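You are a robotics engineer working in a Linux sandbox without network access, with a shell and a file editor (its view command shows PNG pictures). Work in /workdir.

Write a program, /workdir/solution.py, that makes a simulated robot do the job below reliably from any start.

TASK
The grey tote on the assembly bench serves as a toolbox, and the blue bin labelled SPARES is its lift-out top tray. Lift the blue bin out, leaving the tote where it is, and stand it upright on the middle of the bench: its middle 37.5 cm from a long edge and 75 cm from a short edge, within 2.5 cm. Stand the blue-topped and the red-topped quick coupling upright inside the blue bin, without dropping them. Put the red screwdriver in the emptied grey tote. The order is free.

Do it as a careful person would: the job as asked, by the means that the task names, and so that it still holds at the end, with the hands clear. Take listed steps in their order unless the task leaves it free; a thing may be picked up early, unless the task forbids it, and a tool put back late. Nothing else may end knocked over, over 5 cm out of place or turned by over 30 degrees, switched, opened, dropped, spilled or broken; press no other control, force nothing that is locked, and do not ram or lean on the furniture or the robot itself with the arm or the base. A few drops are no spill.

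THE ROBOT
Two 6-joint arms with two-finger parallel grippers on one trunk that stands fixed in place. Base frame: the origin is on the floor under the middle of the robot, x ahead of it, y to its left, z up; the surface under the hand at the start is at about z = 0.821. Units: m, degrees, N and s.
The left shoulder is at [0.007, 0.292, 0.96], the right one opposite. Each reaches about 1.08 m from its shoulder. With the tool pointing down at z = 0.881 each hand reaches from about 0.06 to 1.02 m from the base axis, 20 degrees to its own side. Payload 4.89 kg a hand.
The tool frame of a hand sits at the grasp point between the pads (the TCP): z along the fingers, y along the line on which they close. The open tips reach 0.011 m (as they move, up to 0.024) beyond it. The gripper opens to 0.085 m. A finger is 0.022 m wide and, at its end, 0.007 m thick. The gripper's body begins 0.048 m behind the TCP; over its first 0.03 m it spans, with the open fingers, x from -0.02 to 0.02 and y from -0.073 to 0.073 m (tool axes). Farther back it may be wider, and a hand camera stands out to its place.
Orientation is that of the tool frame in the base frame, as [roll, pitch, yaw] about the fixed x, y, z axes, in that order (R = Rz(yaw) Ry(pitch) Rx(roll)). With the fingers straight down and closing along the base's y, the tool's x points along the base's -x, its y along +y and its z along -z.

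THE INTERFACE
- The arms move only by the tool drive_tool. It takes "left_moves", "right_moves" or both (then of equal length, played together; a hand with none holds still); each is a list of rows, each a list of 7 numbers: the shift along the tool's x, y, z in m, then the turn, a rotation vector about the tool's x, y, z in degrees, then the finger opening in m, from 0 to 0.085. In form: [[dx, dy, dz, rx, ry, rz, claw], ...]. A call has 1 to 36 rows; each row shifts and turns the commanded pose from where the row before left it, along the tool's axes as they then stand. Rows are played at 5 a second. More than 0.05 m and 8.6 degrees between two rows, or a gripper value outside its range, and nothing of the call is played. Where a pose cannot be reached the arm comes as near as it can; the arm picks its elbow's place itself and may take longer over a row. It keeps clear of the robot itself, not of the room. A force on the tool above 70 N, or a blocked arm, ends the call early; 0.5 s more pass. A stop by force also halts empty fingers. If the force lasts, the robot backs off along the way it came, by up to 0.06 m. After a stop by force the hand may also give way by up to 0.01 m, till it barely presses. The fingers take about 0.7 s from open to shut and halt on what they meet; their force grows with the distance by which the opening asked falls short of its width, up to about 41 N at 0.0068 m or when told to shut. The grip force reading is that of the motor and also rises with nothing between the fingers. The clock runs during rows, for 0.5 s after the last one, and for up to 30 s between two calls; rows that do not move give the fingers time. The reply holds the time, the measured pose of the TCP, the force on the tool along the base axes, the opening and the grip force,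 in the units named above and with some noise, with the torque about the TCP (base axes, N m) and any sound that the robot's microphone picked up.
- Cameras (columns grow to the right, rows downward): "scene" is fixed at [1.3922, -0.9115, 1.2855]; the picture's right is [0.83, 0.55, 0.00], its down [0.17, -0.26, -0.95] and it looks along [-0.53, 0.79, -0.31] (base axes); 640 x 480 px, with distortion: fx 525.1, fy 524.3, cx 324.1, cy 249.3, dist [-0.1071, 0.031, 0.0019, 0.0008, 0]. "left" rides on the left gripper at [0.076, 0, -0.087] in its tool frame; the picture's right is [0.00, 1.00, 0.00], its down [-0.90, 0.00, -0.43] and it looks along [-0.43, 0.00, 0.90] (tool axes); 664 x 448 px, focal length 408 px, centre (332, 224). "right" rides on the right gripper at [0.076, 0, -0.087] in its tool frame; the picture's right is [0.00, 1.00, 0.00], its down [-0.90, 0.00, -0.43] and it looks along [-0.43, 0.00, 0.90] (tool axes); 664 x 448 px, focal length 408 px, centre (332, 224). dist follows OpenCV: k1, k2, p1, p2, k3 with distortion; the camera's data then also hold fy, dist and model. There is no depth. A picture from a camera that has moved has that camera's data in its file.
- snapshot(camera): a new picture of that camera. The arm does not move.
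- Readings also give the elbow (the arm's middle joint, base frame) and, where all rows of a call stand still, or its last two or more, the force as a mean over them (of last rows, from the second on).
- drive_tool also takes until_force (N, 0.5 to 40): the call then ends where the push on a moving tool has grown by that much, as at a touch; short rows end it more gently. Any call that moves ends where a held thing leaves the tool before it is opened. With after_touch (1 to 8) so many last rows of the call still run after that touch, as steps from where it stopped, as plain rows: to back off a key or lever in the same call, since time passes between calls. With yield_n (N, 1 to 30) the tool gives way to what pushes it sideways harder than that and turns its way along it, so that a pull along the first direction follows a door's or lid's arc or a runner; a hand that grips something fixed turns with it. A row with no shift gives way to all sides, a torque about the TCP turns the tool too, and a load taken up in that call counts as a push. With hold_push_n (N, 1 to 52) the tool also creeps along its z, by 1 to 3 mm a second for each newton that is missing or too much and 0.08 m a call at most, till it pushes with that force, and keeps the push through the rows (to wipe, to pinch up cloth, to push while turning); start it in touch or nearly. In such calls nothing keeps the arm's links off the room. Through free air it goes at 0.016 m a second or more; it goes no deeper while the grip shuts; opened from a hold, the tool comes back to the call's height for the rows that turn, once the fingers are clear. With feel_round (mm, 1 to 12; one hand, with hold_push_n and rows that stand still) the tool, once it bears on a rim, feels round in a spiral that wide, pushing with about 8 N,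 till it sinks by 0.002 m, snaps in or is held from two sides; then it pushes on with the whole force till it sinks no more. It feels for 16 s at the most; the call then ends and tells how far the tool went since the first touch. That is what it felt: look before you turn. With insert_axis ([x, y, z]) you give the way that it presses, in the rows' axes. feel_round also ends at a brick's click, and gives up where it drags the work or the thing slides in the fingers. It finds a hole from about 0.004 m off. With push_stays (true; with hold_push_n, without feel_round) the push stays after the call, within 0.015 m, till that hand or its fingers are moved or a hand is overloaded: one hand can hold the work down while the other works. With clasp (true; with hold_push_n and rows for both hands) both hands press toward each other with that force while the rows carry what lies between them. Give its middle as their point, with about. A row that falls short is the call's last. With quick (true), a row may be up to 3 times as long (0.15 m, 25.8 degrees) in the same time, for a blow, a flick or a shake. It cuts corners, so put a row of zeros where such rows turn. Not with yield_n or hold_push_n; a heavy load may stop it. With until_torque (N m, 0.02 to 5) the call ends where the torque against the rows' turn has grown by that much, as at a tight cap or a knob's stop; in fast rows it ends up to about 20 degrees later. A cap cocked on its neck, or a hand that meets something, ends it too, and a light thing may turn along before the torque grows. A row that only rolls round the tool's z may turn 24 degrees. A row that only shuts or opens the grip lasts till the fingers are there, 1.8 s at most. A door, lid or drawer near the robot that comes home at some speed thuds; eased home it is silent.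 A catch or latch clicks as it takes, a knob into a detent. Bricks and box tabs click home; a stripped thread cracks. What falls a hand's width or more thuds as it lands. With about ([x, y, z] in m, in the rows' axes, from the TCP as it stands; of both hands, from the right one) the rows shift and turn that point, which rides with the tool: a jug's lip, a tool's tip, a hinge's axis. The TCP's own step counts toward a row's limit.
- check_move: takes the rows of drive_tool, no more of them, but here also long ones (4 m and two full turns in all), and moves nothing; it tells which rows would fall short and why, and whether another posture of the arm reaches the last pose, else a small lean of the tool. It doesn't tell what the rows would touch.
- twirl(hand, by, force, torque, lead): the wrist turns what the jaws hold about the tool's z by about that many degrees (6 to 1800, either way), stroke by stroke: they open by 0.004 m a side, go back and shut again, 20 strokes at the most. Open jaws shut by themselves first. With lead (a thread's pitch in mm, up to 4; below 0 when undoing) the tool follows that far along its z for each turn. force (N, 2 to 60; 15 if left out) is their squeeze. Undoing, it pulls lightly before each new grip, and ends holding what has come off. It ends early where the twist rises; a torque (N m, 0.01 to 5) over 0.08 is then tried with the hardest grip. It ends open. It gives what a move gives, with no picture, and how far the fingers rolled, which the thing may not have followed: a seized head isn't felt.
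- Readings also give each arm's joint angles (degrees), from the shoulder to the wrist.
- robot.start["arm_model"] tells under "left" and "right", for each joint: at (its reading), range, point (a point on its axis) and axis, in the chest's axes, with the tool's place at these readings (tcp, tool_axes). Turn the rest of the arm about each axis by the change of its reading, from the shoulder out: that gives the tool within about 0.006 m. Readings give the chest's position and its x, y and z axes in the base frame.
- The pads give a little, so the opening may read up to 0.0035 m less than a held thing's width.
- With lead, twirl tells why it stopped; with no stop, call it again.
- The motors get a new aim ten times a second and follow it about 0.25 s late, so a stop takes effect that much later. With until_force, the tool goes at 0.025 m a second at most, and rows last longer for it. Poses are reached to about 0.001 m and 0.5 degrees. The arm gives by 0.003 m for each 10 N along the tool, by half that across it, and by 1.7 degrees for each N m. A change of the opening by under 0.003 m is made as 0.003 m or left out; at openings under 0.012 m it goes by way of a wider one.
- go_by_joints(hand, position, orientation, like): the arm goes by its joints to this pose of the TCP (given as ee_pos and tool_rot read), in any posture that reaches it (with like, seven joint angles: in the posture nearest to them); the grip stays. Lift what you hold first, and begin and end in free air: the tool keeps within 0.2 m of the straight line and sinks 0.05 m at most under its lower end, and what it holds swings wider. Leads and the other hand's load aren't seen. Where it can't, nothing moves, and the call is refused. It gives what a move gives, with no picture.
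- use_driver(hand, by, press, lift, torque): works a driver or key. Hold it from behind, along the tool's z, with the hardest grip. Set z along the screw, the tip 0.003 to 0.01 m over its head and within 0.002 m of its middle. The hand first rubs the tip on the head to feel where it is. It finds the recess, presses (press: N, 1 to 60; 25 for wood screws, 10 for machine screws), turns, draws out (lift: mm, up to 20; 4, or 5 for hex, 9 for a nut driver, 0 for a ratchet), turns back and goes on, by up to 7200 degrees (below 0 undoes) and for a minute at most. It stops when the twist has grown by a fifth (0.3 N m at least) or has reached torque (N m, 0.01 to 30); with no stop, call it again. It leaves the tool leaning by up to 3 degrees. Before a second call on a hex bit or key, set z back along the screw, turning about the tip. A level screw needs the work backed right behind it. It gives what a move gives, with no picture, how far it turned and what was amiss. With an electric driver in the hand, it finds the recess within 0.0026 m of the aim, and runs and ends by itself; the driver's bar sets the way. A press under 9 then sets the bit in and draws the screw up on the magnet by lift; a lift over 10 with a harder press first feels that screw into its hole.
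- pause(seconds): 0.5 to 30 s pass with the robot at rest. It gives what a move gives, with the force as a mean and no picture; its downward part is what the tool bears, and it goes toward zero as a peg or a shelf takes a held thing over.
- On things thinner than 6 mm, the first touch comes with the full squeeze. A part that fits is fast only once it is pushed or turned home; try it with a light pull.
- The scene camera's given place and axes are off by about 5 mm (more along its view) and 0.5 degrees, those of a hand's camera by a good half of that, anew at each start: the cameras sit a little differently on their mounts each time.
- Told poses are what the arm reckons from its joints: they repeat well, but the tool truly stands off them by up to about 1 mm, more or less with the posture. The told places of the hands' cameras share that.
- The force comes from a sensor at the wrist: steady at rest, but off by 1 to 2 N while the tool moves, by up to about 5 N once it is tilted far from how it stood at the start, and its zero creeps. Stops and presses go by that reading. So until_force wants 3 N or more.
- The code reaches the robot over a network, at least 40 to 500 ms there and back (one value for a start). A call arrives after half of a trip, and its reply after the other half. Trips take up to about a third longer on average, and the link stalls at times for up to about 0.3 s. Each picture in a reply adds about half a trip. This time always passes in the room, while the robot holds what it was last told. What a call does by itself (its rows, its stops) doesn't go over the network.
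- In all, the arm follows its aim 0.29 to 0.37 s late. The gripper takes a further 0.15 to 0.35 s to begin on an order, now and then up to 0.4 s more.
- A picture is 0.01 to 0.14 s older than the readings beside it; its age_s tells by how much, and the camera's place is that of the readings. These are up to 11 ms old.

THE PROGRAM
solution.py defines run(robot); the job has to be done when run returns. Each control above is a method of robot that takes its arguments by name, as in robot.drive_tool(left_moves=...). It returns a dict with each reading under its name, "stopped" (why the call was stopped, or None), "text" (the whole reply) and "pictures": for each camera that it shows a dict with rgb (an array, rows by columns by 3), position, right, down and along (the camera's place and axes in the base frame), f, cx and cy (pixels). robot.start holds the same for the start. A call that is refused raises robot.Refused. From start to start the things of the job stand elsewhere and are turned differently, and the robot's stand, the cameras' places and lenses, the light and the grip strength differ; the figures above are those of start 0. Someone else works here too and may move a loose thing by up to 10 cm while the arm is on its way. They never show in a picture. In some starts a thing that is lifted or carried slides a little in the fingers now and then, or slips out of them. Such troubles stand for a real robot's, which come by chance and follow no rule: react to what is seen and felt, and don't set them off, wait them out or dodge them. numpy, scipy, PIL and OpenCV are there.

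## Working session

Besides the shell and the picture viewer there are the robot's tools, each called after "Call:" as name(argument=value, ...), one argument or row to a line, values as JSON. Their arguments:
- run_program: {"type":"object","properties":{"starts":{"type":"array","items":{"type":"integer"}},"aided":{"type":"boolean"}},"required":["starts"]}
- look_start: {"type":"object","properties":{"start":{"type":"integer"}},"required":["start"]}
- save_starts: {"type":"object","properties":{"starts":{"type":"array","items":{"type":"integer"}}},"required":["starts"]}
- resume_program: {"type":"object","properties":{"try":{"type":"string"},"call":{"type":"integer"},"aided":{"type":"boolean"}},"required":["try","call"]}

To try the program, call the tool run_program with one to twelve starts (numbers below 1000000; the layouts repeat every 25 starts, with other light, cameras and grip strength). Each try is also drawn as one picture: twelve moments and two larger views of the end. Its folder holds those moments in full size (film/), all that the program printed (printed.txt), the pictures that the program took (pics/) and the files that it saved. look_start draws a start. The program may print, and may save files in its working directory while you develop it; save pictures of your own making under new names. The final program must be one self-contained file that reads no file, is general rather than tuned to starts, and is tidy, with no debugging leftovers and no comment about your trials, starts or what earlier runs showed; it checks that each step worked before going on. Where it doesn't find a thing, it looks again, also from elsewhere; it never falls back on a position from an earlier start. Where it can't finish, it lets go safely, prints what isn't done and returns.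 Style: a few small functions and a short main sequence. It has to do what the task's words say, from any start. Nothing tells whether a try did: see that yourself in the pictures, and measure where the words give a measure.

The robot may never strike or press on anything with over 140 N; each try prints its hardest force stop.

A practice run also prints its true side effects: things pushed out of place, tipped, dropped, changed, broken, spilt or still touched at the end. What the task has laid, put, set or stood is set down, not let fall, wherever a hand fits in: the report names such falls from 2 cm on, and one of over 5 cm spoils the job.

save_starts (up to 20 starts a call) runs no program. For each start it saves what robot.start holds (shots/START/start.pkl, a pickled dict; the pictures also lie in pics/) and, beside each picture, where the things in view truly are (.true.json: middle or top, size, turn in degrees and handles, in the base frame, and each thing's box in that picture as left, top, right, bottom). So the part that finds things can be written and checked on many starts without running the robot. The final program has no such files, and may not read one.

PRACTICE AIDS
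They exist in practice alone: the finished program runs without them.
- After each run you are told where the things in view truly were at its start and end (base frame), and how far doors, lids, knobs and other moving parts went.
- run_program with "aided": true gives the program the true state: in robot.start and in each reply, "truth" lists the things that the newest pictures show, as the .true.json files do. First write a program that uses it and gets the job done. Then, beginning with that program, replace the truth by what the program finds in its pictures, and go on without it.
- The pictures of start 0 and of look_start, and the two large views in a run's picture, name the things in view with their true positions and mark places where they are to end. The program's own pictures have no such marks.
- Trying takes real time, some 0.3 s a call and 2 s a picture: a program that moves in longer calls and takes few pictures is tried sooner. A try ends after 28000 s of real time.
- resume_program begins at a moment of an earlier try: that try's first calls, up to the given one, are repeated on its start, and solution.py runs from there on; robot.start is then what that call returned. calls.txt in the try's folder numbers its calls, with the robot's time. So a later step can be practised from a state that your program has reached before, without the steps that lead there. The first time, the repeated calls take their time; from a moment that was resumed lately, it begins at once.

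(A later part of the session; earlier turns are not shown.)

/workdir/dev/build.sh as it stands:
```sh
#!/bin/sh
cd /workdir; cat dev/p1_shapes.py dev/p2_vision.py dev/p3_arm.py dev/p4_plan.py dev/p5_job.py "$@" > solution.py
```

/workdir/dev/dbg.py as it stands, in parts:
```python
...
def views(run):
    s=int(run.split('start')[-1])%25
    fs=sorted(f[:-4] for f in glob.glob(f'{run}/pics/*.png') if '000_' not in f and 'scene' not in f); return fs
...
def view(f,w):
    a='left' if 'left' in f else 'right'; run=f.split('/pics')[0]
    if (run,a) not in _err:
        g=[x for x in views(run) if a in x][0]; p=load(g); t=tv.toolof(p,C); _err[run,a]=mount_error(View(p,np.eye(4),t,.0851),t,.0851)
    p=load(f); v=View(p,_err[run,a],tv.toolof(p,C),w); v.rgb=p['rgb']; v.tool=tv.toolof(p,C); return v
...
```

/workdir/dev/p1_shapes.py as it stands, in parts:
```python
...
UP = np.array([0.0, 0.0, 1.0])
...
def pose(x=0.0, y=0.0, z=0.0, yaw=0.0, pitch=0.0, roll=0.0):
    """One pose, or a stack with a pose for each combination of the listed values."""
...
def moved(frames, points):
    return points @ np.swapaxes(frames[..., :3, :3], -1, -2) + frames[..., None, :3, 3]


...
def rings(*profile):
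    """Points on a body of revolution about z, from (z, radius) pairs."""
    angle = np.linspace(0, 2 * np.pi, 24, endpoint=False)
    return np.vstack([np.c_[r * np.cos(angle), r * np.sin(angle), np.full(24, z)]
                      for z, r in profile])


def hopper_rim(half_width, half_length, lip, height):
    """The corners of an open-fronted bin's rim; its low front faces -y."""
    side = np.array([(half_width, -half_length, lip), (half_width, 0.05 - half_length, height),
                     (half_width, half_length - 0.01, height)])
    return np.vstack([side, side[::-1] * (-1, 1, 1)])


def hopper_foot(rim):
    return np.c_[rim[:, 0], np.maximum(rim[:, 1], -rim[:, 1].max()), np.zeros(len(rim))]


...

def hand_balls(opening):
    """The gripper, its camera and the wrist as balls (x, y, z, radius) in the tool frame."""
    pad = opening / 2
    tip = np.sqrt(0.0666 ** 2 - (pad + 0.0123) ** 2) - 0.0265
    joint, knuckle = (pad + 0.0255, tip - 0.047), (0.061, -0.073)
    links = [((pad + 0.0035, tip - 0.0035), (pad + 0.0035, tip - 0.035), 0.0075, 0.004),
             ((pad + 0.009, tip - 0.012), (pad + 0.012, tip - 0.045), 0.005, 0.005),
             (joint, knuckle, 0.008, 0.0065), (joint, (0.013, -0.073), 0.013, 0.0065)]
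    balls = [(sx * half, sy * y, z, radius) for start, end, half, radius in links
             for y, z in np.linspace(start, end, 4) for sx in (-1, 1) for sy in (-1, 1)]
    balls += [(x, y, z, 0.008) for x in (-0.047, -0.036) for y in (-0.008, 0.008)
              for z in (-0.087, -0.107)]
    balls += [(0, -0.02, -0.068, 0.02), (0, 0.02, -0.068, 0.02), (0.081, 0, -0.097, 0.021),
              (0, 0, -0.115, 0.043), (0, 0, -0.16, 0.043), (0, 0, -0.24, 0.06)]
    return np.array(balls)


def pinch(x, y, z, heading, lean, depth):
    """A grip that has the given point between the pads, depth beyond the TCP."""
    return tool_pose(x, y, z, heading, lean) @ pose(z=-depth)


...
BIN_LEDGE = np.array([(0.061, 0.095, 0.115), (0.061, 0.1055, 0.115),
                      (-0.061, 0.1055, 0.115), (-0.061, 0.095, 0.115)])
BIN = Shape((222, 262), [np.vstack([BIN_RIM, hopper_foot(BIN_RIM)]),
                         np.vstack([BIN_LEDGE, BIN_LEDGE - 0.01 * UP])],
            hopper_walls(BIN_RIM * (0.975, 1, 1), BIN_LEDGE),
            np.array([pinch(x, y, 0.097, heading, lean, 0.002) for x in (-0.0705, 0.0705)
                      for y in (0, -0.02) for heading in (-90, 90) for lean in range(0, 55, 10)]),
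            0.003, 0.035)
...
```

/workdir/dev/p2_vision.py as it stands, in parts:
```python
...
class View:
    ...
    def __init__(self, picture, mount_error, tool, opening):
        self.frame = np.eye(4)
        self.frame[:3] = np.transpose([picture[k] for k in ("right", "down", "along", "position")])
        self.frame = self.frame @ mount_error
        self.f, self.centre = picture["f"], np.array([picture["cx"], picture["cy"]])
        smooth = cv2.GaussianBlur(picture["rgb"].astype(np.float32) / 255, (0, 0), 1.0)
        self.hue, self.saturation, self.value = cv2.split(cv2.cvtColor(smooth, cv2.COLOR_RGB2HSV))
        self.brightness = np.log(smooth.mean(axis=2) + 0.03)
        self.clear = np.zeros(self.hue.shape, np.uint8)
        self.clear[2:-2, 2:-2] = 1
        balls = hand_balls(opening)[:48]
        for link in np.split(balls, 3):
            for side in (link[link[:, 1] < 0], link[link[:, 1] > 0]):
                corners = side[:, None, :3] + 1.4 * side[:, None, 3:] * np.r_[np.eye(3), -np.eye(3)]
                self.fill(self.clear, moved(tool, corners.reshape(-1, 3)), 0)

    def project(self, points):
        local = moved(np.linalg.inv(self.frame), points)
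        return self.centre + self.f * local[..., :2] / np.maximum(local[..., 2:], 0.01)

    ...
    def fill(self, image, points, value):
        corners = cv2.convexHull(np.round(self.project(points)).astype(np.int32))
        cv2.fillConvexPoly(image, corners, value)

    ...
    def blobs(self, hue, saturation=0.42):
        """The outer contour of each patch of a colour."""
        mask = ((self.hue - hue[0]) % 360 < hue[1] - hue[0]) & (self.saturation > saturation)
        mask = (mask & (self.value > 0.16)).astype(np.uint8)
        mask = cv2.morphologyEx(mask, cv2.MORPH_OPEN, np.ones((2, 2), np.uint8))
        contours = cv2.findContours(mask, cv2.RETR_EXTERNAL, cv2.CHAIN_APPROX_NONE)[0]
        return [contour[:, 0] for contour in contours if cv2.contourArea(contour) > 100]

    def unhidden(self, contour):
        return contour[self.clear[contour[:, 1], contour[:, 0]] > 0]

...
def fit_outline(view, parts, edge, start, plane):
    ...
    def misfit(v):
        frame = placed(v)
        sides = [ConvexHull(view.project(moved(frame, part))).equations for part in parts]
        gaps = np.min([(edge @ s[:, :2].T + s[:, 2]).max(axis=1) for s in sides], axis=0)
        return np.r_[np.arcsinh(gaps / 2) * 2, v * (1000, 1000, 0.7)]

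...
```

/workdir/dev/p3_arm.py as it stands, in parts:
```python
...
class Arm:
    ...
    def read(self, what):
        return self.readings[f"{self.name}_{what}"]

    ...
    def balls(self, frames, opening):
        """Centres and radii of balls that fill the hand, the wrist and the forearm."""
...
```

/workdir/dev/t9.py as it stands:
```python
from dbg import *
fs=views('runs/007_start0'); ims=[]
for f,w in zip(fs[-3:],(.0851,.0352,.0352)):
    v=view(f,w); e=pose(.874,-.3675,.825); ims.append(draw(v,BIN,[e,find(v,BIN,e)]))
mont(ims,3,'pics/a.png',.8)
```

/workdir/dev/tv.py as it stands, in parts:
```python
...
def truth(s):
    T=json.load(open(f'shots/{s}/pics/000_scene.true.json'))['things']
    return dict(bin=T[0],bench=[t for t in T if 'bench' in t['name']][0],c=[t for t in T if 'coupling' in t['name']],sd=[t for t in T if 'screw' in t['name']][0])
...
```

View /workdir/pics/a.png

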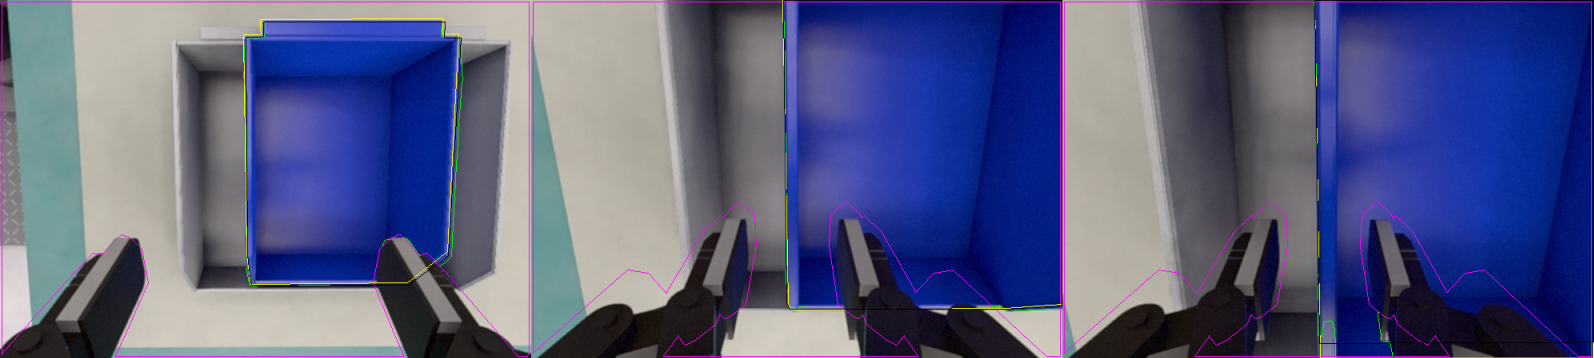

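```bash
cd /workdir; python3 - <<'EOF'
s=open('dev/p2_vision.py').read()
a=s.index('        balls = hand_balls(opening)[:48]'); b=s.index('    def project')
s=s[:a]+'''        balls = finger_balls(opening)
        corners = balls[:, None, :3] + 1.25 * balls[:, None, 3:] * list(product((-1, 1), repeat=3))
        for side in (1, -1):
            self.fill(self.clear, moved(tool, corners.reshape(-1, 3) * (1, side, 1)), 0)

'''+s[b:]
s=s.replace('v * (1000, 1000, 0.7)','v * (200, 200, 0.3)')
open('dev/p2_vision.py','w').write(s)
s=open('dev/p1_shapes.py').read()
a=s.index('def hand_balls'); b=s.index('def pinch(')
s=s[:a]+'''def finger_balls(opening):
    """One finger and its links as balls (x, y, z, radius) in the tool frame."""
    pad = opening / 2
    tip = np.sqrt(0.0666 ** 2 - (pad + 0.0123) ** 2) - 0.0265
    joint, knuckle = (pad + 0.0255, tip - 0.047), (0.061, -0.073)
    links = [((pad + 0.0035, tip - 0.0035), (pad + 0.0035, tip - 0.035), 0.0075, 0.004),
             ((pad + 0.009, tip - 0.012), (pad + 0.012, tip - 0.045), 0.005, 0.005),
             (joint, knuckle, 0.008, 0.0065), (joint, (0.013, -0.073), 0.013, 0.0065)]
    return np.array([(x, y, z, radius) for start, end, half, radius in links
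                     for y, z in np.linspace(start, end, 4) for x in (-half, half)])


def hand_balls(opening):
    """The fingers, the gripper's body, the box on its back and its camera as balls."""
    finger = finger_balls(opening)
    box = list(product((-0.047, -0.036), (-0.008, 0.008), (-0.087, -0.107), [0.008]))
    body = [(0, -0.02, -0.068, 0.02), (0, 0.02, -0.068, 0.02), (0, 0, -0.115, 0.043),
            (0, 0, -0.16, 0.043), (0, 0, -0.24, 0.06), (0.081, 0, -0.097, 0.021)]
    return np.vstack([finger, finger * (1, -1, 1, 1), box, body])


'''+s[b:]
open('dev/p1_shapes.py','w').write(s)
EOF
dev/build.sh dev/p9_log.py; python3 dev/t9.py
cat > dev/t10.py <<'EOF'
from dbg import *
np.set_printoptions(precision=1,suppress=True)
def gaps(v,parts,e,frame):
    sides=[ConvexHull(v.project(moved(frame,p))).equations for p in parts]
    return np.min([(e@s[:,:2].T+s[:,2]).max(axis=1) for s in sides],axis=0)
for s in (1,3,5,8,11,12,14):
    fs=views(f'runs/004_start{s}'); T=tv.truth(s)
    v=view(fs[2],.0851); e=v.unhidden(max(v.blobs(BIN.hue),key=len))[::3]
    def f(x):
        rim=hopper_rim(x[3],.1055,.053,.115); rim[[0,5],1]=x[4]; rim[[2,3],1]=x[5]
        led=BIN_LEDGE.copy(); led[:,0]=np.sign(led[:,0])*x[6]; led[[0,3],1]=.09
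        return gaps(v,[np.vstack([rim,hopper_foot(rim)]),np.vstack([led,led-.01*UP])],e,pose(x[0],x[1],.825,x[2]))
    x=least_squares(f,[*T['bin']['centre'][:2],0,.0725,-.1055,.0955,.061],loss='cauchy',x_scale=[1,1,500,1,1,1,1]).x
    out=f"{s} bin {(x[:2]-T['bin']['centre'][:2])*1000} yaw {x[2]:.1f} {x[3:]*1000}"
    v=view(fs[3],.0851); e=v.unhidden(max(v.blobs((200,226)),key=len))
    x=least_squares(lambda x:gaps(v,[rings((.04,x[2]),(.062,x[2]))],e,pose(x[0],x[1],.822)),[*T['c'][0]['centre'][:2],.018],loss='cauchy').x
    print(out,'cap r',x[2:]*1000)
EOF
python3 dev/t10.py
```

```text
1 bin [-0.6 -1.5] yaw -0.2 [  74.  -108.7   95.    60.2] cap r [18.1]
3 bin [ 1.3 -2.3] yaw -0.1 [  74.6 -104.8   95.1   60.2] cap r [18.3]
5 bin [ 2.  -2.4] yaw 0.1 [  74.4 -105.7   95.    60.4] cap r [18.3]
8 bin [ 2.  -0.3] yaw -0.0 [  75.1 -110.8   95.3   60.5] cap r [18.2]
11 bin [ 0.3 -1.1] yaw 0.2 [  74.  -105.2   95.2   59.9] cap r [17.8]
12 bin [ 1.4 -2.2] yaw -0.2 [  74.7 -105.2   95.2   60.4] cap r [18.1]
14 bin [-0.5 -2.6] yaw 0.1 [  73.8 -103.7   95.5   59.4] cap r [17.9]
```

View /workdir/pics/a.png

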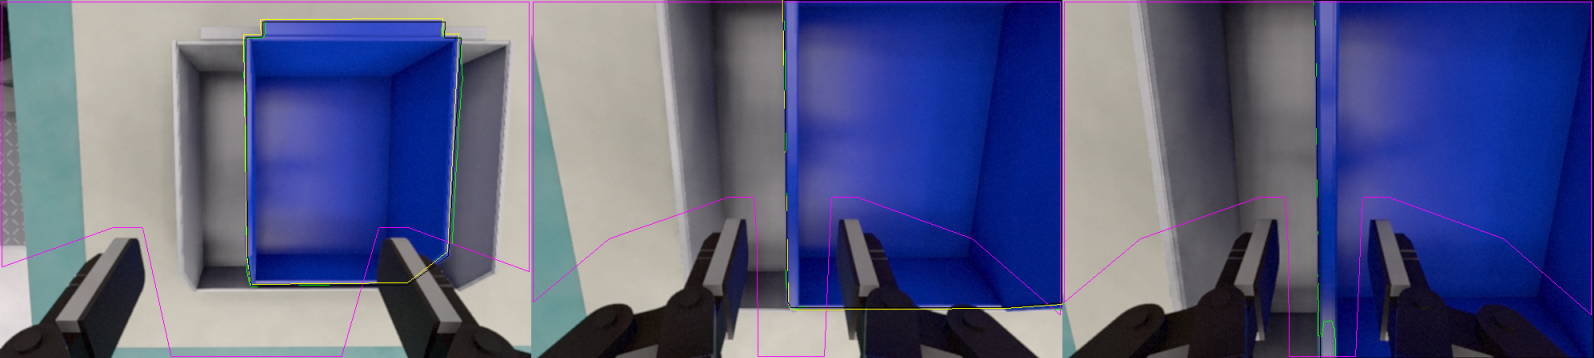

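```bash
cd /workdir && ls -la . dev runs && cat dev/build.sh && cat dev/p1_shapes.py
```

```text
.:
total 64
drwxr-xr-x  7 agent agent  4096 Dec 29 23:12 .
drwxr-xr-x 22 root  root   4096 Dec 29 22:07 ..
drwxr-xr-x  2 agent agent  4096 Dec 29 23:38 dev
drwxr-xr-x  2 agent agent  4096 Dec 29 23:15 pics
drwxr-xr-x 15 agent agent  4096 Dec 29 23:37 runs
drwxr-xr-x 17 agent agent  4096 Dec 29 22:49 shots
-rw-r--r--  1 agent agent 33927 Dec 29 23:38 solution.py
drwxr-xr-x  3 agent agent  4096 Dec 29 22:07 start0

dev:
total 132
drwxr-xr-x 2 agent agent 4096 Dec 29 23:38 .
drwxr-xr-x 7 agent agent 4096 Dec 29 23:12 ..
-rwxr-xr-x 1 agent agent  123 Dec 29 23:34 build.sh
-rw-r--r-- 1 agent agent 1307 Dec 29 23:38 dbg.py
-rw-r--r-- 1 agent agent 1227 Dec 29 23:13 explore1.py
-rw-r--r-- 1 agent agent 1347 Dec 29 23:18 explore2.py
-rw-r--r-- 1 agent agent  568 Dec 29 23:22 explore3.py
-rw-r--r-- 1 agent agent  639 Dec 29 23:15 mont.py
-rw-r--r-- 1 agent agent 3178 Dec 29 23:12 motion.py
-rw-r--r-- 1 agent agent 7332 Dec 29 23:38 p1_shapes.py
-rw-r--r-- 1 agent agent 8383 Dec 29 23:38 p2_vision.py
-rw-r--r-- 1 agent agent 5755 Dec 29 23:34 p3_arm.py
-rw-r--r-- 1 agent agent 3302 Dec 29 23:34 p4_plan.py
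-rw-r--r-- 1 agent agent 7339 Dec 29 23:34 p5_job.py
-rw-r--r-- 1 agent agent 1816 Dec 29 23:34 p9_log.py
-rw-r--r-- 1 agent agent  732 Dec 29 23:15 pic.py
-rw-r--r-- 1 agent agent 1234 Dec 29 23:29 study.py
-rw-r--r-- 1 agent agent  441 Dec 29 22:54 t1.py
-rw-r--r-- 1 agent agent 1136 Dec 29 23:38 t10.py
-rw-r--r-- 1 agent agent 1275 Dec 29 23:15 t2.py
-rw-r--r-- 1 agent agent  959 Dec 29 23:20 t3.py
-rw-r--r-- 1 agent agent  985 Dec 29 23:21 t4.py
-rw-r--r-- 1 agent agent 1483 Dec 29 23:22 t5.py
-rw-r--r-- 1 agent agent  908 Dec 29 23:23 t6.py
-rw-r--r-- 1 agent agent  868 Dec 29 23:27 t7.py
-rw-r--r-- 1 agent agent  813 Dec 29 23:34 t8.py
-rw-r--r-- 1 agent agent  212 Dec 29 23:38 t9.py
-rw-r--r-- 1 agent agent 2259 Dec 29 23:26 tv.py

runs:
total 60
drwxr-xr-x 15 agent agent 4096 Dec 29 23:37 .
drwxr-xr-x  7 agent agent 4096 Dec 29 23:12 ..
drwxr-xr-x  4 agent agent 4096 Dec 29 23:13 002_start0
drwxr-xr-x  4 agent agent 4096 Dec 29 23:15 003_start0
drwxr-xr-x  4 agent agent 4096 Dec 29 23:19 004_start1
drwxr-xr-x  4 agent agent 4096 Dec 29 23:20 004_start11
drwxr-xr-x  4 agent agent 4096 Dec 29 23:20 004_start12
drwxr-xr-x  4 agent agent 4096 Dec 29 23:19 004_start14
drwxr-xr-x  4 agent agent 4096 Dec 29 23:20 004_start3
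drwxr-xr-x  4 agent agent 4096 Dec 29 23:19 004_start4
drwxr-xr-x  4 agent agent 4096 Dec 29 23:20 004_start5
drwxr-xr-x  4 agent agent 4096 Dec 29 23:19 004_start8
drwxr-xr-x  4 agent agent 4096 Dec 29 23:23 005_start8
drwxr-xr-x  4 agent agent 4096 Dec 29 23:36 006_start0
drwxr-xr-x  4 agent agent 4096 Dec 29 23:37 007_start0
#!/bin/sh
cd /workdir; cat dev/p1_shapes.py dev/p2_vision.py dev/p3_arm.py dev/p4_plan.py dev/p5_job.py "$@" > solution.py
"""Lift the blue bin out of the grey tote on to the middle of the bench, stand
both quick couplings in the bin and lay the screwdriver in the tote.

Lengths are in metres, angles in degrees, poses are 4 x 4 matrices in the base frame.
"""
from collections import namedtuple
from itertools import product

import cv2
import numpy as np
from scipy.optimize import least_squares
from scipy.spatial import ConvexHull, cKDTree
from scipy.spatial.transform import Rotation

BENCH_Z = 0.822
BENCH_HALF = np.array([0.375, 0.75])
TEAL_HALF_WIDTH = 0.372
FLOOR = 0.003
OPEN = 0.085
RELEASE = 0.014
MAX_STRETCH = 0.809
MAX_ROLL = 170
RISE = 0.14
TIGHT, ENOUGH = 0.004, 0.018
LOOKOUTS = [(0.58, 0.42, 0), (0.58, -0.36, 0), (0.62, -0.05, -12), (0.66, 0.25, -20),
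            (0.62, 0.55, -12), (0.66, -0.45, -20), (0.48, 0.1, 0)]
UP = np.array([0.0, 0.0, 1.0])


class Trouble(Exception):
    """A step did not work; the robot has to look again."""


# Geometry

def pose(x=0.0, y=0.0, z=0.0, yaw=0.0, pitch=0.0, roll=0.0):
    """One pose, or a stack with a pose for each combination of the listed values."""
    values = np.meshgrid(x, y, z, roll, pitch, yaw, indexing="ij")
    values = np.reshape(values, (6, -1)).T
    frames = np.tile(np.eye(4), (len(values), 1, 1))
    frames[:, :3, 3] = values[:, :3]
    frames[:, :3, :3] = Rotation.from_euler("xyz", values[:, 3:], degrees=True).as_matrix()
    return frames if len(frames) > 1 else frames[0]


def tool_pose(x, y, z, heading, lean):
    """Fingers down, the camera on the side of heading, the fingertips swung that way by lean."""
    return pose(x, y, z, heading, -np.asarray(lean), 180)


def moved(frames, points):
    return points @ np.swapaxes(frames[..., :3, :3], -1, -2) + frames[..., None, :3, 3]


def shifted(frames, offset):
    frames = frames.copy()
    frames[..., :3, 3] += offset
    return frames


def between(start, end):
    """The step from one pose to another in the first one's axes: shift and rotation vector."""
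    step = np.linalg.inv(start) @ end
    return np.r_[step[:3, 3], Rotation.from_matrix(step[:3, :3]).as_rotvec(degrees=True)]


def yaw_of(vector):
    return np.degrees(np.arctan2(vector[1], vector[0]))


def unit(vectors):
    return vectors / np.linalg.norm(vectors, axis=-1, keepdims=True)


# Shapes

def loop(corners, per_side):
    """Points along the sides of a polygon."""
    return np.linspace(corners, np.roll(corners, 1, axis=0), per_side).reshape(-1, 3)


def rings(*profile):
    """Points on a body of revolution about z, from (z, radius) pairs."""
    angle = np.linspace(0, 2 * np.pi, 24, endpoint=False)
    return np.vstack([np.c_[r * np.cos(angle), r * np.sin(angle), np.full(24, z)]
                      for z, r in profile])


def hopper_rim(half_width, half_length, lip, height):
    """The corners of an open-fronted bin's rim; its low front faces -y."""
    side = np.array([(half_width, -half_length, lip), (half_width, 0.05 - half_length, height),
                     (half_width, half_length - 0.01, height)])
    return np.vstack([side, side[::-1] * (-1, 1, 1)])


def hopper_foot(rim):
    return np.c_[rim[:, 0], np.maximum(rim[:, 1], -rim[:, 1].max()), np.zeros(len(rim))]


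def hopper_walls(rim, ledge):
    walls = np.linspace(loop(hopper_foot(rim), 50), loop(rim, 50), 24).reshape(-1, 3)
    return np.vstack([walls, loop(ledge, 40)])


def finger_balls(opening):
    """One finger and its links as balls (x, y, z, radius) in the tool frame."""
    pad = opening / 2
    tip = np.sqrt(0.0666 ** 2 - (pad + 0.0123) ** 2) - 0.0265
    joint, knuckle = (pad + 0.0255, tip - 0.047), (0.061, -0.073)
    links = [((pad + 0.0035, tip - 0.0035), (pad + 0.0035, tip - 0.035), 0.0075, 0.004),
             ((pad + 0.009, tip - 0.012), (pad + 0.012, tip - 0.045), 0.005, 0.005),
             (joint, knuckle, 0.008, 0.0065), (joint, (0.013, -0.073), 0.013, 0.0065)]
    return np.array([(x, y, z, radius) for start, end, half, radius in links
                     for y, z in np.linspace(start, end, 4) for x in (-half, half)])


def hand_balls(opening):
    """The fingers, the gripper's body, the box on its back and its camera as balls."""
    finger = finger_balls(opening)
    box = list(product((-0.047, -0.036), (-0.008, 0.008), (-0.087, -0.107), [0.008]))
    body = [(0, -0.02, -0.068, 0.02), (0, 0.02, -0.068, 0.02), (0, 0, -0.115, 0.043),
            (0, 0, -0.16, 0.043), (0, 0, -0.24, 0.06), (0.081, 0, -0.097, 0.021)]
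    return np.vstack([finger, finger * (1, -1, 1, 1), box, body])


def pinch(x, y, z, heading, lean, depth):
    """A grip that has the given point between the pads, depth beyond the TCP."""
    return tool_pose(x, y, z, heading, lean) @ pose(z=-depth)


def pinch_low(x, heading, lean):
    """A grip on something that lies along x, with the fingertips just clear of the bench."""
    height = 0.003 + 0.011 * (np.cos(np.radians(lean)) + abs(np.sin(np.radians(lean))))
    return pinch(x, 0, height, heading, lean, 0.011)


# hue: its colour; outline: convex parts of that colour; solid: points on its surface;
# grips: tool poses in its own frame; width: between the pads; opening: of the fingers round it;
# rests: the ways in which it can rest on a level.
Shape = namedtuple("Shape", "hue outline solid grips width opening rests", defaults=[[pose()]])

BIN_RIM = hopper_rim(0.0725, 0.1055, 0.053, 0.115)
BIN_LEDGE = np.array([(0.061, 0.095, 0.115), (0.061, 0.1055, 0.115),
                      (-0.061, 0.1055, 0.115), (-0.061, 0.095, 0.115)])
BIN = Shape((222, 262), [np.vstack([BIN_RIM, hopper_foot(BIN_RIM)]),
                         np.vstack([BIN_LEDGE, BIN_LEDGE - 0.01 * UP])],
            hopper_walls(BIN_RIM * (0.975, 1, 1), BIN_LEDGE),
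            np.array([pinch(x, y, 0.097, heading, lean, 0.002) for x in (-0.0705, 0.0705)
                      for y in (0, -0.02) for heading in (-90, 90) for lean in range(0, 55, 10)]),
            0.003, 0.035)

TOTE_RIM = hopper_rim(0.13, 0.1155, 0.042, 0.09)
TOTE = Shape(None, [], hopper_walls(TOTE_RIM * (0.985, 1, 1), BIN_LEDGE * (1.8, 1.1, 0.78)),
             None, None, None)

ALONG_X = pose(z=0.014, pitch=90)
SCREWDRIVER = Shape((-25, 20),
                    [moved(ALONG_X, rings(*part)) for part in (
                        [(-0.1, 0.007), (-0.096, 0.012), (-0.078, 0.015), (-0.04, 0.0145),
                         (-0.02, 0.011)], [(-0.02, 0.011), (-0.005, 0.015), (0, 0.006)],
                        [(0, 0.0035), (0.085, 0.0035)])],
                    moved(ALONG_X, rings(*np.linspace((-0.101, 0.014), (0, 0.014), 14),
                                         *np.linspace((0, 0.003), (0.101, 0.003), 14))),
                    np.array([pinch_low(-0.05, heading, lean) for heading in (0, 180)
                              for lean in range(-20, 50, 10)]), 0.03, 0.06)

COUPLING = Shape(None, [rings((0.04, 0.018), (0.062, 0.018))],
                 rings(*np.linspace((0, 0.019), (0.062, 0.018), 9)),
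                 np.array([pinch(0, 0, 0.055, 0, lean, 0.01) for lean in range(0, 65, 5)]),
                 0.036, 0.07)

SHAPES = {"bin": BIN, "tote": TOTE, "screwdriver": SCREWDRIVER,
          "blue coupling": COUPLING._replace(hue=(200, 226)),
          "red coupling": COUPLING._replace(hue=(-25, 20))}
COUPLINGS = ("blue coupling", "red coupling")
LOOSE = ("bin", "screwdriver", *COUPLINGS)
```

```bash
cd /workdir && cat dev/p2_vision.py
```

```text
# Seeing

class View:
    """A hand camera's picture, with the camera's pose and the part that the hand hides."""

    def __init__(self, picture, mount_error, tool, opening):
        self.frame = np.eye(4)
        self.frame[:3] = np.transpose([picture[k] for k in ("right", "down", "along", "position")])
        self.frame = self.frame @ mount_error
        self.f, self.centre = picture["f"], np.array([picture["cx"], picture["cy"]])
        smooth = cv2.GaussianBlur(picture["rgb"].astype(np.float32) / 255, (0, 0), 1.0)
        self.hue, self.saturation, self.value = cv2.split(cv2.cvtColor(smooth, cv2.COLOR_RGB2HSV))
        self.brightness = np.log(smooth.mean(axis=2) + 0.03)
        self.clear = np.zeros(self.hue.shape, np.uint8)
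        self.clear[2:-2, 2:-2] = 1
        balls = finger_balls(opening)
        corners = balls[:, None, :3] + 1.25 * balls[:, None, 3:] * list(product((-1, 1), repeat=3))
        for side in (1, -1):
            self.fill(self.clear, moved(tool, corners.reshape(-1, 3) * (1, side, 1)), 0)

    def project(self, points):
        local = moved(np.linalg.inv(self.frame), points)
        return self.centre + self.f * local[..., :2] / np.maximum(local[..., 2:], 0.01)

    def at_height(self, pixels, z):
        rays = np.c_[(pixels - self.centre) / self.f, np.ones(len(pixels))] @ self.frame[:3, :3].T
        return self.frame[:3, 3] + rays * (z - self.frame[2, 3]) / np.minimum(rays[:, 2:], -0.05)

    def fill(self, image, points, value):
        corners = cv2.convexHull(np.round(self.project(points)).astype(np.int32))
        cv2.fillConvexPoly(image, corners, value)

    def sample(self, image, points):
        column, row = np.moveaxis(np.round(self.project(points)).astype(int), -1, 0)
        return image[row.clip(0, image.shape[0] - 1), column.clip(0, image.shape[1] - 1)]

    def blobs(self, hue, saturation=0.42):
        """The outer contour of each patch of a colour."""
        mask = ((self.hue - hue[0]) % 360 < hue[1] - hue[0]) & (self.saturation > saturation)
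        mask = (mask & (self.value > 0.16)).astype(np.uint8)
        mask = cv2.morphologyEx(mask, cv2.MORPH_OPEN, np.ones((2, 2), np.uint8))
        contours = cv2.findContours(mask, cv2.RETR_EXTERNAL, cv2.CHAIN_APPROX_NONE)[0]
        return [contour[:, 0] for contour in contours if cv2.contourArea(contour) > 100]

    def unhidden(self, contour):
        return contour[self.clear[contour[:, 1], contour[:, 0]] > 0]

    def silhouette(self, parts, frame):
        image = np.zeros_like(self.clear)
        for part in parts:
            self.fill(image, moved(frame, part), 1)
        return image


def align(view, start, bright, dark, reach, turn, lift=0.0):
    """Search, coarse to fine, for the pose with the most contrast between two sets of points."""
    best, steps = start, np.linspace(-1, 1, 13)
    for scale in (1, 0.3, 0.1):
        frames = best @ pose(*[steps * scale * span if span else 0
                               for span in (reach, reach, lift, turn)])
        contrast = (view.sample(view.brightness, moved(frames, bright))
                    - view.sample(view.brightness, moved(frames, dark)))
        scores = np.tanh(2 * contrast).mean(axis=1)
        best = frames[scores.argmax()]
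    return best, scores.max()


def mount_error(view, tool, opening):
    """How far the camera sits off its given place, from the pale strip on each fingertip."""
    def beside_edges(gap):
        y = opening / 2
        inner, outer, rear = y + 0.0015 + gap, y + 0.007 - gap, gap - 0.0265
        edges = np.vstack([np.linspace((0.011, inner, -0.025), (0.011, inner, 0.008), 10),
                           np.linspace((0.011, outer, -0.025), (0.011, outer, -0.01), 5),
                           np.linspace((0.011, y + 0.003, rear), (0.011, y + 0.0055, rear), 4),
                           np.linspace((0.008, y, 0.011 + gap), (-0.008, y, 0.011 + gap), 6)])
        return np.vstack([edges, edges * (1, -1, 1)])
    seen, score = align(view, tool, beside_edges(0.0007), beside_edges(-0.0007), 0.008, 0, 0.008)
    if score < 0.4:
        return np.eye(4)
    return pose(*(tool - seen)[:3, 3] @ view.frame[:3, :3])


def find_bench(views):
    """The pose of the middle of the bench, from the outer edges of its teal top."""
    points = np.vstack([view.at_height(view.unhidden(max(blobs, key=cv2.contourArea)), BENCH_Z)
                        for view in views if (blobs := view.blobs((135, 205), 0.16))])

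    def beyond_edges(v):
        x, y, _ = moved(np.linalg.inv(pose(v[0], v[1], 0, v[2])), points).T
        return np.array([-x - TEAL_HALF_WIDTH, y - v[3], -y - v[3], x - TEAL_HALF_WIDTH])

    low, high = np.percentile(points[:, :2], [1, 99], axis=0)
    v = [low[0] + TEAL_HALF_WIDTH, (low[1] + high[1]) / 2, 0, BENCH_HALF[1]]
    for scale in (0.02, 0.005):
        v = least_squares(lambda v: beyond_edges(v).max(axis=0), v, loss="arctan", f_scale=scale,
                          x_scale=[1, 1, 100, 1]).x
    on_edges = (np.abs(beyond_edges(v)[:3]) < 0.008).sum(axis=1)
    if on_edges.min() > 80 and abs(v[3] - BENCH_HALF[1]) < 0.02:
        return pose(v[0], v[1], BENCH_Z, v[2])
    return None


def fit_outline(view, parts, edge, start, plane):
    """Slide and turn a pose in the xy plane of another till its outline lies on the edge pixels."""
    in_plane = np.linalg.inv(plane) @ start

    def placed(v):
        return plane @ pose(v[0], v[1], 0, v[2]) @ in_plane

    def misfit(v):
        frame = placed(v)
        sides = [ConvexHull(view.project(moved(frame, part))).equations for part in parts]
        gaps = np.min([(edge @ s[:, :2].T + s[:, 2]).max(axis=1) for s in sides], axis=0)
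        return np.r_[np.arcsinh(gaps / 2) * 2, v * (200, 200, 0.3)]

    return placed(least_squares(misfit, np.zeros(3), x_scale=[1, 1, 500], max_nfev=25).x)


def overlap(view, parts, frame, patch):
    """The share that a shape and a patch of colour have in common, where nothing hides them."""
    drawn = view.silhouette(parts, frame)
    return cv2.countNonZero(drawn & patch & view.clear) / max(
        1, cv2.countNonZero((drawn | patch) & view.clear))


def first_guesses(view, shape, contour, patch):
    """For each way that the shape can rest, the poses that cover a patch of colour best."""
    middle = shape.outline[0].mean(axis=0)
    moments = cv2.moments(contour)
    pixel = np.array([[moments["m10"], moments["m01"]]]) / moments["m00"]
    guesses = []
    for rest in shape.rests:
        frames = pose(z=BENCH_Z, yaw=range(0, 360, 15)) @ rest
        centres = moved(frames, middle[None])[:, 0]
        frames = shifted(frames, view.at_height(pixel, centres[0, 2]) - centres)
        shares = np.array([overlap(view, shape.outline, frame, patch) for frame in frames])
        peaks = (shares >= np.roll(shares, 1)) & (shares >= np.roll(shares, -1)) & (shares > 0.35)
        guesses += list(frames[peaks][np.argsort(-shares[peaks])][:2 if rest[2, 2] < 0.5 else 4])
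    return guesses


def find(view, shape, expected=None, plane=None):
    """The pose of a thing in a picture, or None. A held one can only have moved in a given plane."""
    best, best_share = None, 0.7
    for contour in view.blobs(shape.hue):
        patch = cv2.fillPoly(np.zeros_like(view.clear), [contour], 1)
        edge = view.unhidden(contour)
        starts = []
        if expected is not None and overlap(view, shape.outline, expected, patch) > 0.3:
            starts.append(expected)
        if plane is None and len(edge) > 0.75 * len(contour):
            starts += first_guesses(view, shape, contour, patch)
        for start in starts if len(edge) > 30 else []:
            frame = fit_outline(view, shape.outline, edge[::len(edge) // 200 + 1], start,
                                pose(*start[:3, 3]) if plane is None else plane)
            share = overlap(view, shape.outline, frame, patch) + 0.01 * (start is expected)
            if share > best_share:
                best, best_share = frame, share
    return best


def find_tote(view, expected):
    """The tote's pose from above: its inner walls are darker than the bench round its rim."""
    def beside_rim(gap):
        rim = TOTE_RIM + gap * np.sign(TOTE_RIM) * (1, 1, 0)
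        return loop(rim, 20)
    frame, score = align(view, expected, beside_rim(0.001), beside_rim(-0.006), 0.03, 9)
    return frame if score > 0.3 else None
```

```bash
cd /workdir && cat dev/p3_arm.py dev/p4_plan.py
```

```text
# Moving

class Arm:
    """One arm: its reach, its moves and its camera."""

    def __init__(self, robot, name):
        self.robot, self.name, self.readings = robot, name, robot.start
        model = robot.start["arm_model"][name]
        points, axes = np.array(model["point"]), np.array(model["axis"])
        self.base = points[0] + robot.start["chest position"]
        self.side = np.sign(self.base[1])
        self.offset = abs((points[6] - points[0]) @ axes[1])
        self.wrist_link = abs((points[6] - points[5]) @ axes[5])
        self.hand_length = abs((model["tcp"] - points[5]) @ axes[6])
        self.parking = tool_pose(0.42, 0.5 * self.side, 1.25, 180, 0)
        self.opening = OPEN
        self.mount_error = None

    def read(self, what):
        return self.readings[f"{self.name}_{what}"]

    @property
    def pose(self):
        return pose(*self.read("ee_pos"), *self.read("tool_rot")[::-1])

    def wrist(self, frames):
        """The first wrist joint's place, its axis, and the axis of the second one."""
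        centre = frames[..., :3, 3] - self.hand_length * frames[..., :3, 2] - self.base
        x, y = centre[..., 0], centre[..., 1]
        bearing = np.arctan2(y, x) + self.side * np.arcsin(self.offset / np.hypot(x, y).clip(0.2))
        across = np.stack([-np.sin(bearing), np.cos(bearing), 0 * bearing], axis=-1)
        outward = unit(np.cross(frames[..., :3, 2], across))
        return centre - self.wrist_link * outward + self.side * self.offset * across, across, outward

    def stretch(self, frames):
        return np.linalg.norm(self.wrist(frames)[0], axis=-1)

    def roll(self, frames):
        along = -(self.wrist(frames)[2][..., None] * frames[..., :3, :2]).sum(axis=-2)
        return np.degrees(np.arctan2(along[..., 1], along[..., 0]))

    def reaches(self, frames):
        return (self.stretch(frames) < MAX_STRETCH) & (np.abs(self.roll(frames)) < MAX_ROLL)

    def above(self, frames, rise):
        """Poses raised by so much, and drawn in where the arm would not reach them."""
        frames = shifted(frames, rise * UP)
        inward = -unit(self.wrist(frames)[0] * (1, 1, 0))
        excess = np.maximum(0, self.stretch(frames) - MAX_STRETCH + 0.002) * (rise > 0)
        return shifted(frames, 1.1 * excess[..., None] * inward)

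    def balls(self, frames, opening):
        """Centres and radii of balls that fill the hand, the wrist and the forearm."""
        hand = hand_balls(opening)
        joint, across, _ = self.wrist(frames)
        links = [joint * share for share in (1, 0.88, 0.76)]
        links += [joint - self.side * self.offset * share * across for share in (0.5, 1)]
        centres = np.concatenate([moved(frames, hand[:, :3]), self.base + np.stack(links, -2)], -2)
        return centres, np.r_[hand[:, 3], 0.06, 0.045, 0.045, 0.055, 0.055]

    def course(self, start, end, count):
        """Poses on a straight line; where the direct turn is barred, the wrist rolls instead."""
        share = np.linspace(0, 1, count + 1)[:, None]
        frames = start + share[..., None] * (end - start)
        turns = Rotation.from_rotvec(share * between(start, end)[3:], degrees=True)
        direct = frames.copy()
        direct[:, :3, :3] = start[:3, :3] @ turns.as_matrix()
        roll = self.roll(direct)
        if (np.abs(np.diff(roll)).max() < 90 and np.abs(roll).max() < MAX_ROLL + 3
                and self.stretch(direct).max() < MAX_STRETCH + 0.003):
            return direct
        z = frames[:, :3, 2] = unit(frames[:, :3, 2])
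        turns = Rotation.from_rotvec(-z * (roll[0] + share * (roll[-1] - roll[0])), degrees=True)
        x = turns.apply(-self.wrist(frames)[2])
        frames[:, :3, 0], frames[:, :3, 1] = x, np.cross(z, x)
        return frames

    def rows(self, start, end, stride):
        for count in range(1, 400):
            frames = self.course(start, end, count)
            rows = np.array([between(a, b) for a, b in zip(frames, frames[1:])])
            shift, turn = np.linalg.norm(rows.reshape(-1, 2, 3), axis=2).max(axis=0)
            if shift <= stride and turn <= 8:
                break
        return rows

    def play(self, rows, **options):
        """Drive along rows; tells why the robot stopped early, if it did."""
        rows = [[*map(float, row), self.opening] for row in rows]
        for first in range(0, len(rows), 36):
            self.readings = self.robot.drive_tool(**{f"{self.name}_moves": rows[first:first + 36]},
                                                  **options)
            if self.readings["stopped"]:
                return self.readings["stopped"]
        return None

    def go(self, *goals, stride=0.045, **options):
        legs = [self.rows(a, b, stride) for a, b in zip((self.pose, *goals), goals)]
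        if reason := self.play(np.vstack(legs), **options):
            raise Trouble(f"the {self.name} arm stopped: {reason}")
        if np.linalg.norm((self.pose - goals[-1])[:3, 3]) > 0.008:
            raise Trouble(f"the {self.name} arm fell short")

    def lower(self, depth):
        """Go gently down till something is touched; tells whether it was."""
        return bool(self.play(self.rows(self.pose, shifted(self.pose, -depth * UP), 0.003),
                              until_force=4))

    def set_fingers(self, opening):
        self.opening = opening
        self.play(np.zeros((3, 6)))

    def look(self):
        picture = self.robot.snapshot(camera=self.name)["pictures"][self.name]
        width = self.read("width")
        if self.mount_error is None:
            view = View(picture, np.eye(4), self.pose, width)
            self.mount_error = mount_error(view, self.pose, width)
        return View(picture, self.mount_error, self.pose, width)


# Choosing grips and places

Plan = namedtuple("Plan", "score arm grip hand target")


def obstacles(poses, ignore=None):
    points = [moved(frame, SHAPES[name].solid) for name, frame in poses.items() if name != ignore]
    return cKDTree(np.vstack([np.zeros((1, 3)), *points]))


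def gap_to(tree, centres, radii):
    """The least gap between each set of balls and the obstacles, counted up to ENOUGH."""
    gaps = np.full(centres.shape[:-1], ENOUGH)
    radii = np.broadcast_to(radii, gaps.shape)
    for radius in np.unique(radii[:1]):
        near = (radii == radius) & (centres[..., 2] - radius < tree.maxes[2] + ENOUGH)
        gaps[near] = tree.query(centres[near], distance_upper_bound=radius + ENOUGH)[0] - radius
    return gaps.clip(max=ENOUGH).min(axis=-1)


def room_round(arm, hands, opening, tree, load):
    """The least gap round the arm and its load, for each tool pose."""
    centres, radii = arm.balls(hands, opening)
    gaps = gap_to(tree, centres, radii)
    if load is not None:
        gaps = np.minimum(gaps, gap_to(tree, moved(hands, load), 0.002))
    return np.where((centres[..., 2] - radii).min(axis=-1) > BENCH_Z, gaps, 0)


def rate(arm, hands, opening, tree, load=None):
    """Rate tool poses by the room on the way down to them; -inf for those that won't do."""
    scores = np.where(arm.reaches(hands), ENOUGH, -np.inf)
    for rise in (0, 0.02, 0.05, RISE):
        fit = np.flatnonzero(scores > 0)
        frames = arm.above(hands[fit], rise)
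        gaps = room_round(arm, frames, opening, tree, load)
        scores[fit] = np.where((gaps > TIGHT) & arm.reaches(frames),
                               np.minimum(scores[fit], gaps), -np.inf)
    strain = np.maximum(0, arm.stretch(hands) - 0.76)
    return scores - 0.04 * strain - 0.01 * (1 + hands[:, 2, 2])


def load_of(shape, grip):
    """A sample of a held thing's surface, in the tool frame."""
    sample = np.random.default_rng(0).permutation(shape.solid)[:150]
    return moved(np.linalg.inv(grip), sample)


def rate_places(arm, shape, grip, targets, tree):
    return rate(arm, targets @ grip, shape.width + RELEASE, tree, load_of(shape, grip))


def choose(arms, name, poses, targets):
    """The best arm, grip and target for moving a thing, or None."""
    shape, frame, tree = SHAPES[name], poses[name], obstacles(poses, name)
    turns = pose(yaw=range(0, 360, 10)) if name in COUPLINGS else pose()[None]
    best = None
    for arm, grip in product(arms, shape.grips):
        hands = frame @ turns @ grip
        taking = rate(arm, hands, shape.opening, tree)
        if taking.max() == -np.inf:
            continue
        placing = rate_places(arm, shape, grip, targets, tree)
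        fit = np.flatnonzero(placing > -np.inf)
        if len(fit):
            rolls = np.abs(arm.roll(hands)[:, None] - arm.roll(targets[fit] @ grip))
            scores = (np.minimum(taking[:, None], placing[fit]) + 0.5 * placing[fit]
                      + 0.5 * taking[:, None] - 1e-5 * rolls
                      - 2e-6 * np.abs(arm.roll(hands) - arm.roll(arm.pose))[:, None])
            i, j = np.unravel_index(scores.argmax(), scores.shape)
            if best is None or scores[i, j] > best.score:
                best = Plan(scores[i, j], arm, grip, hands[i], targets[fit[j]])
    return best
```

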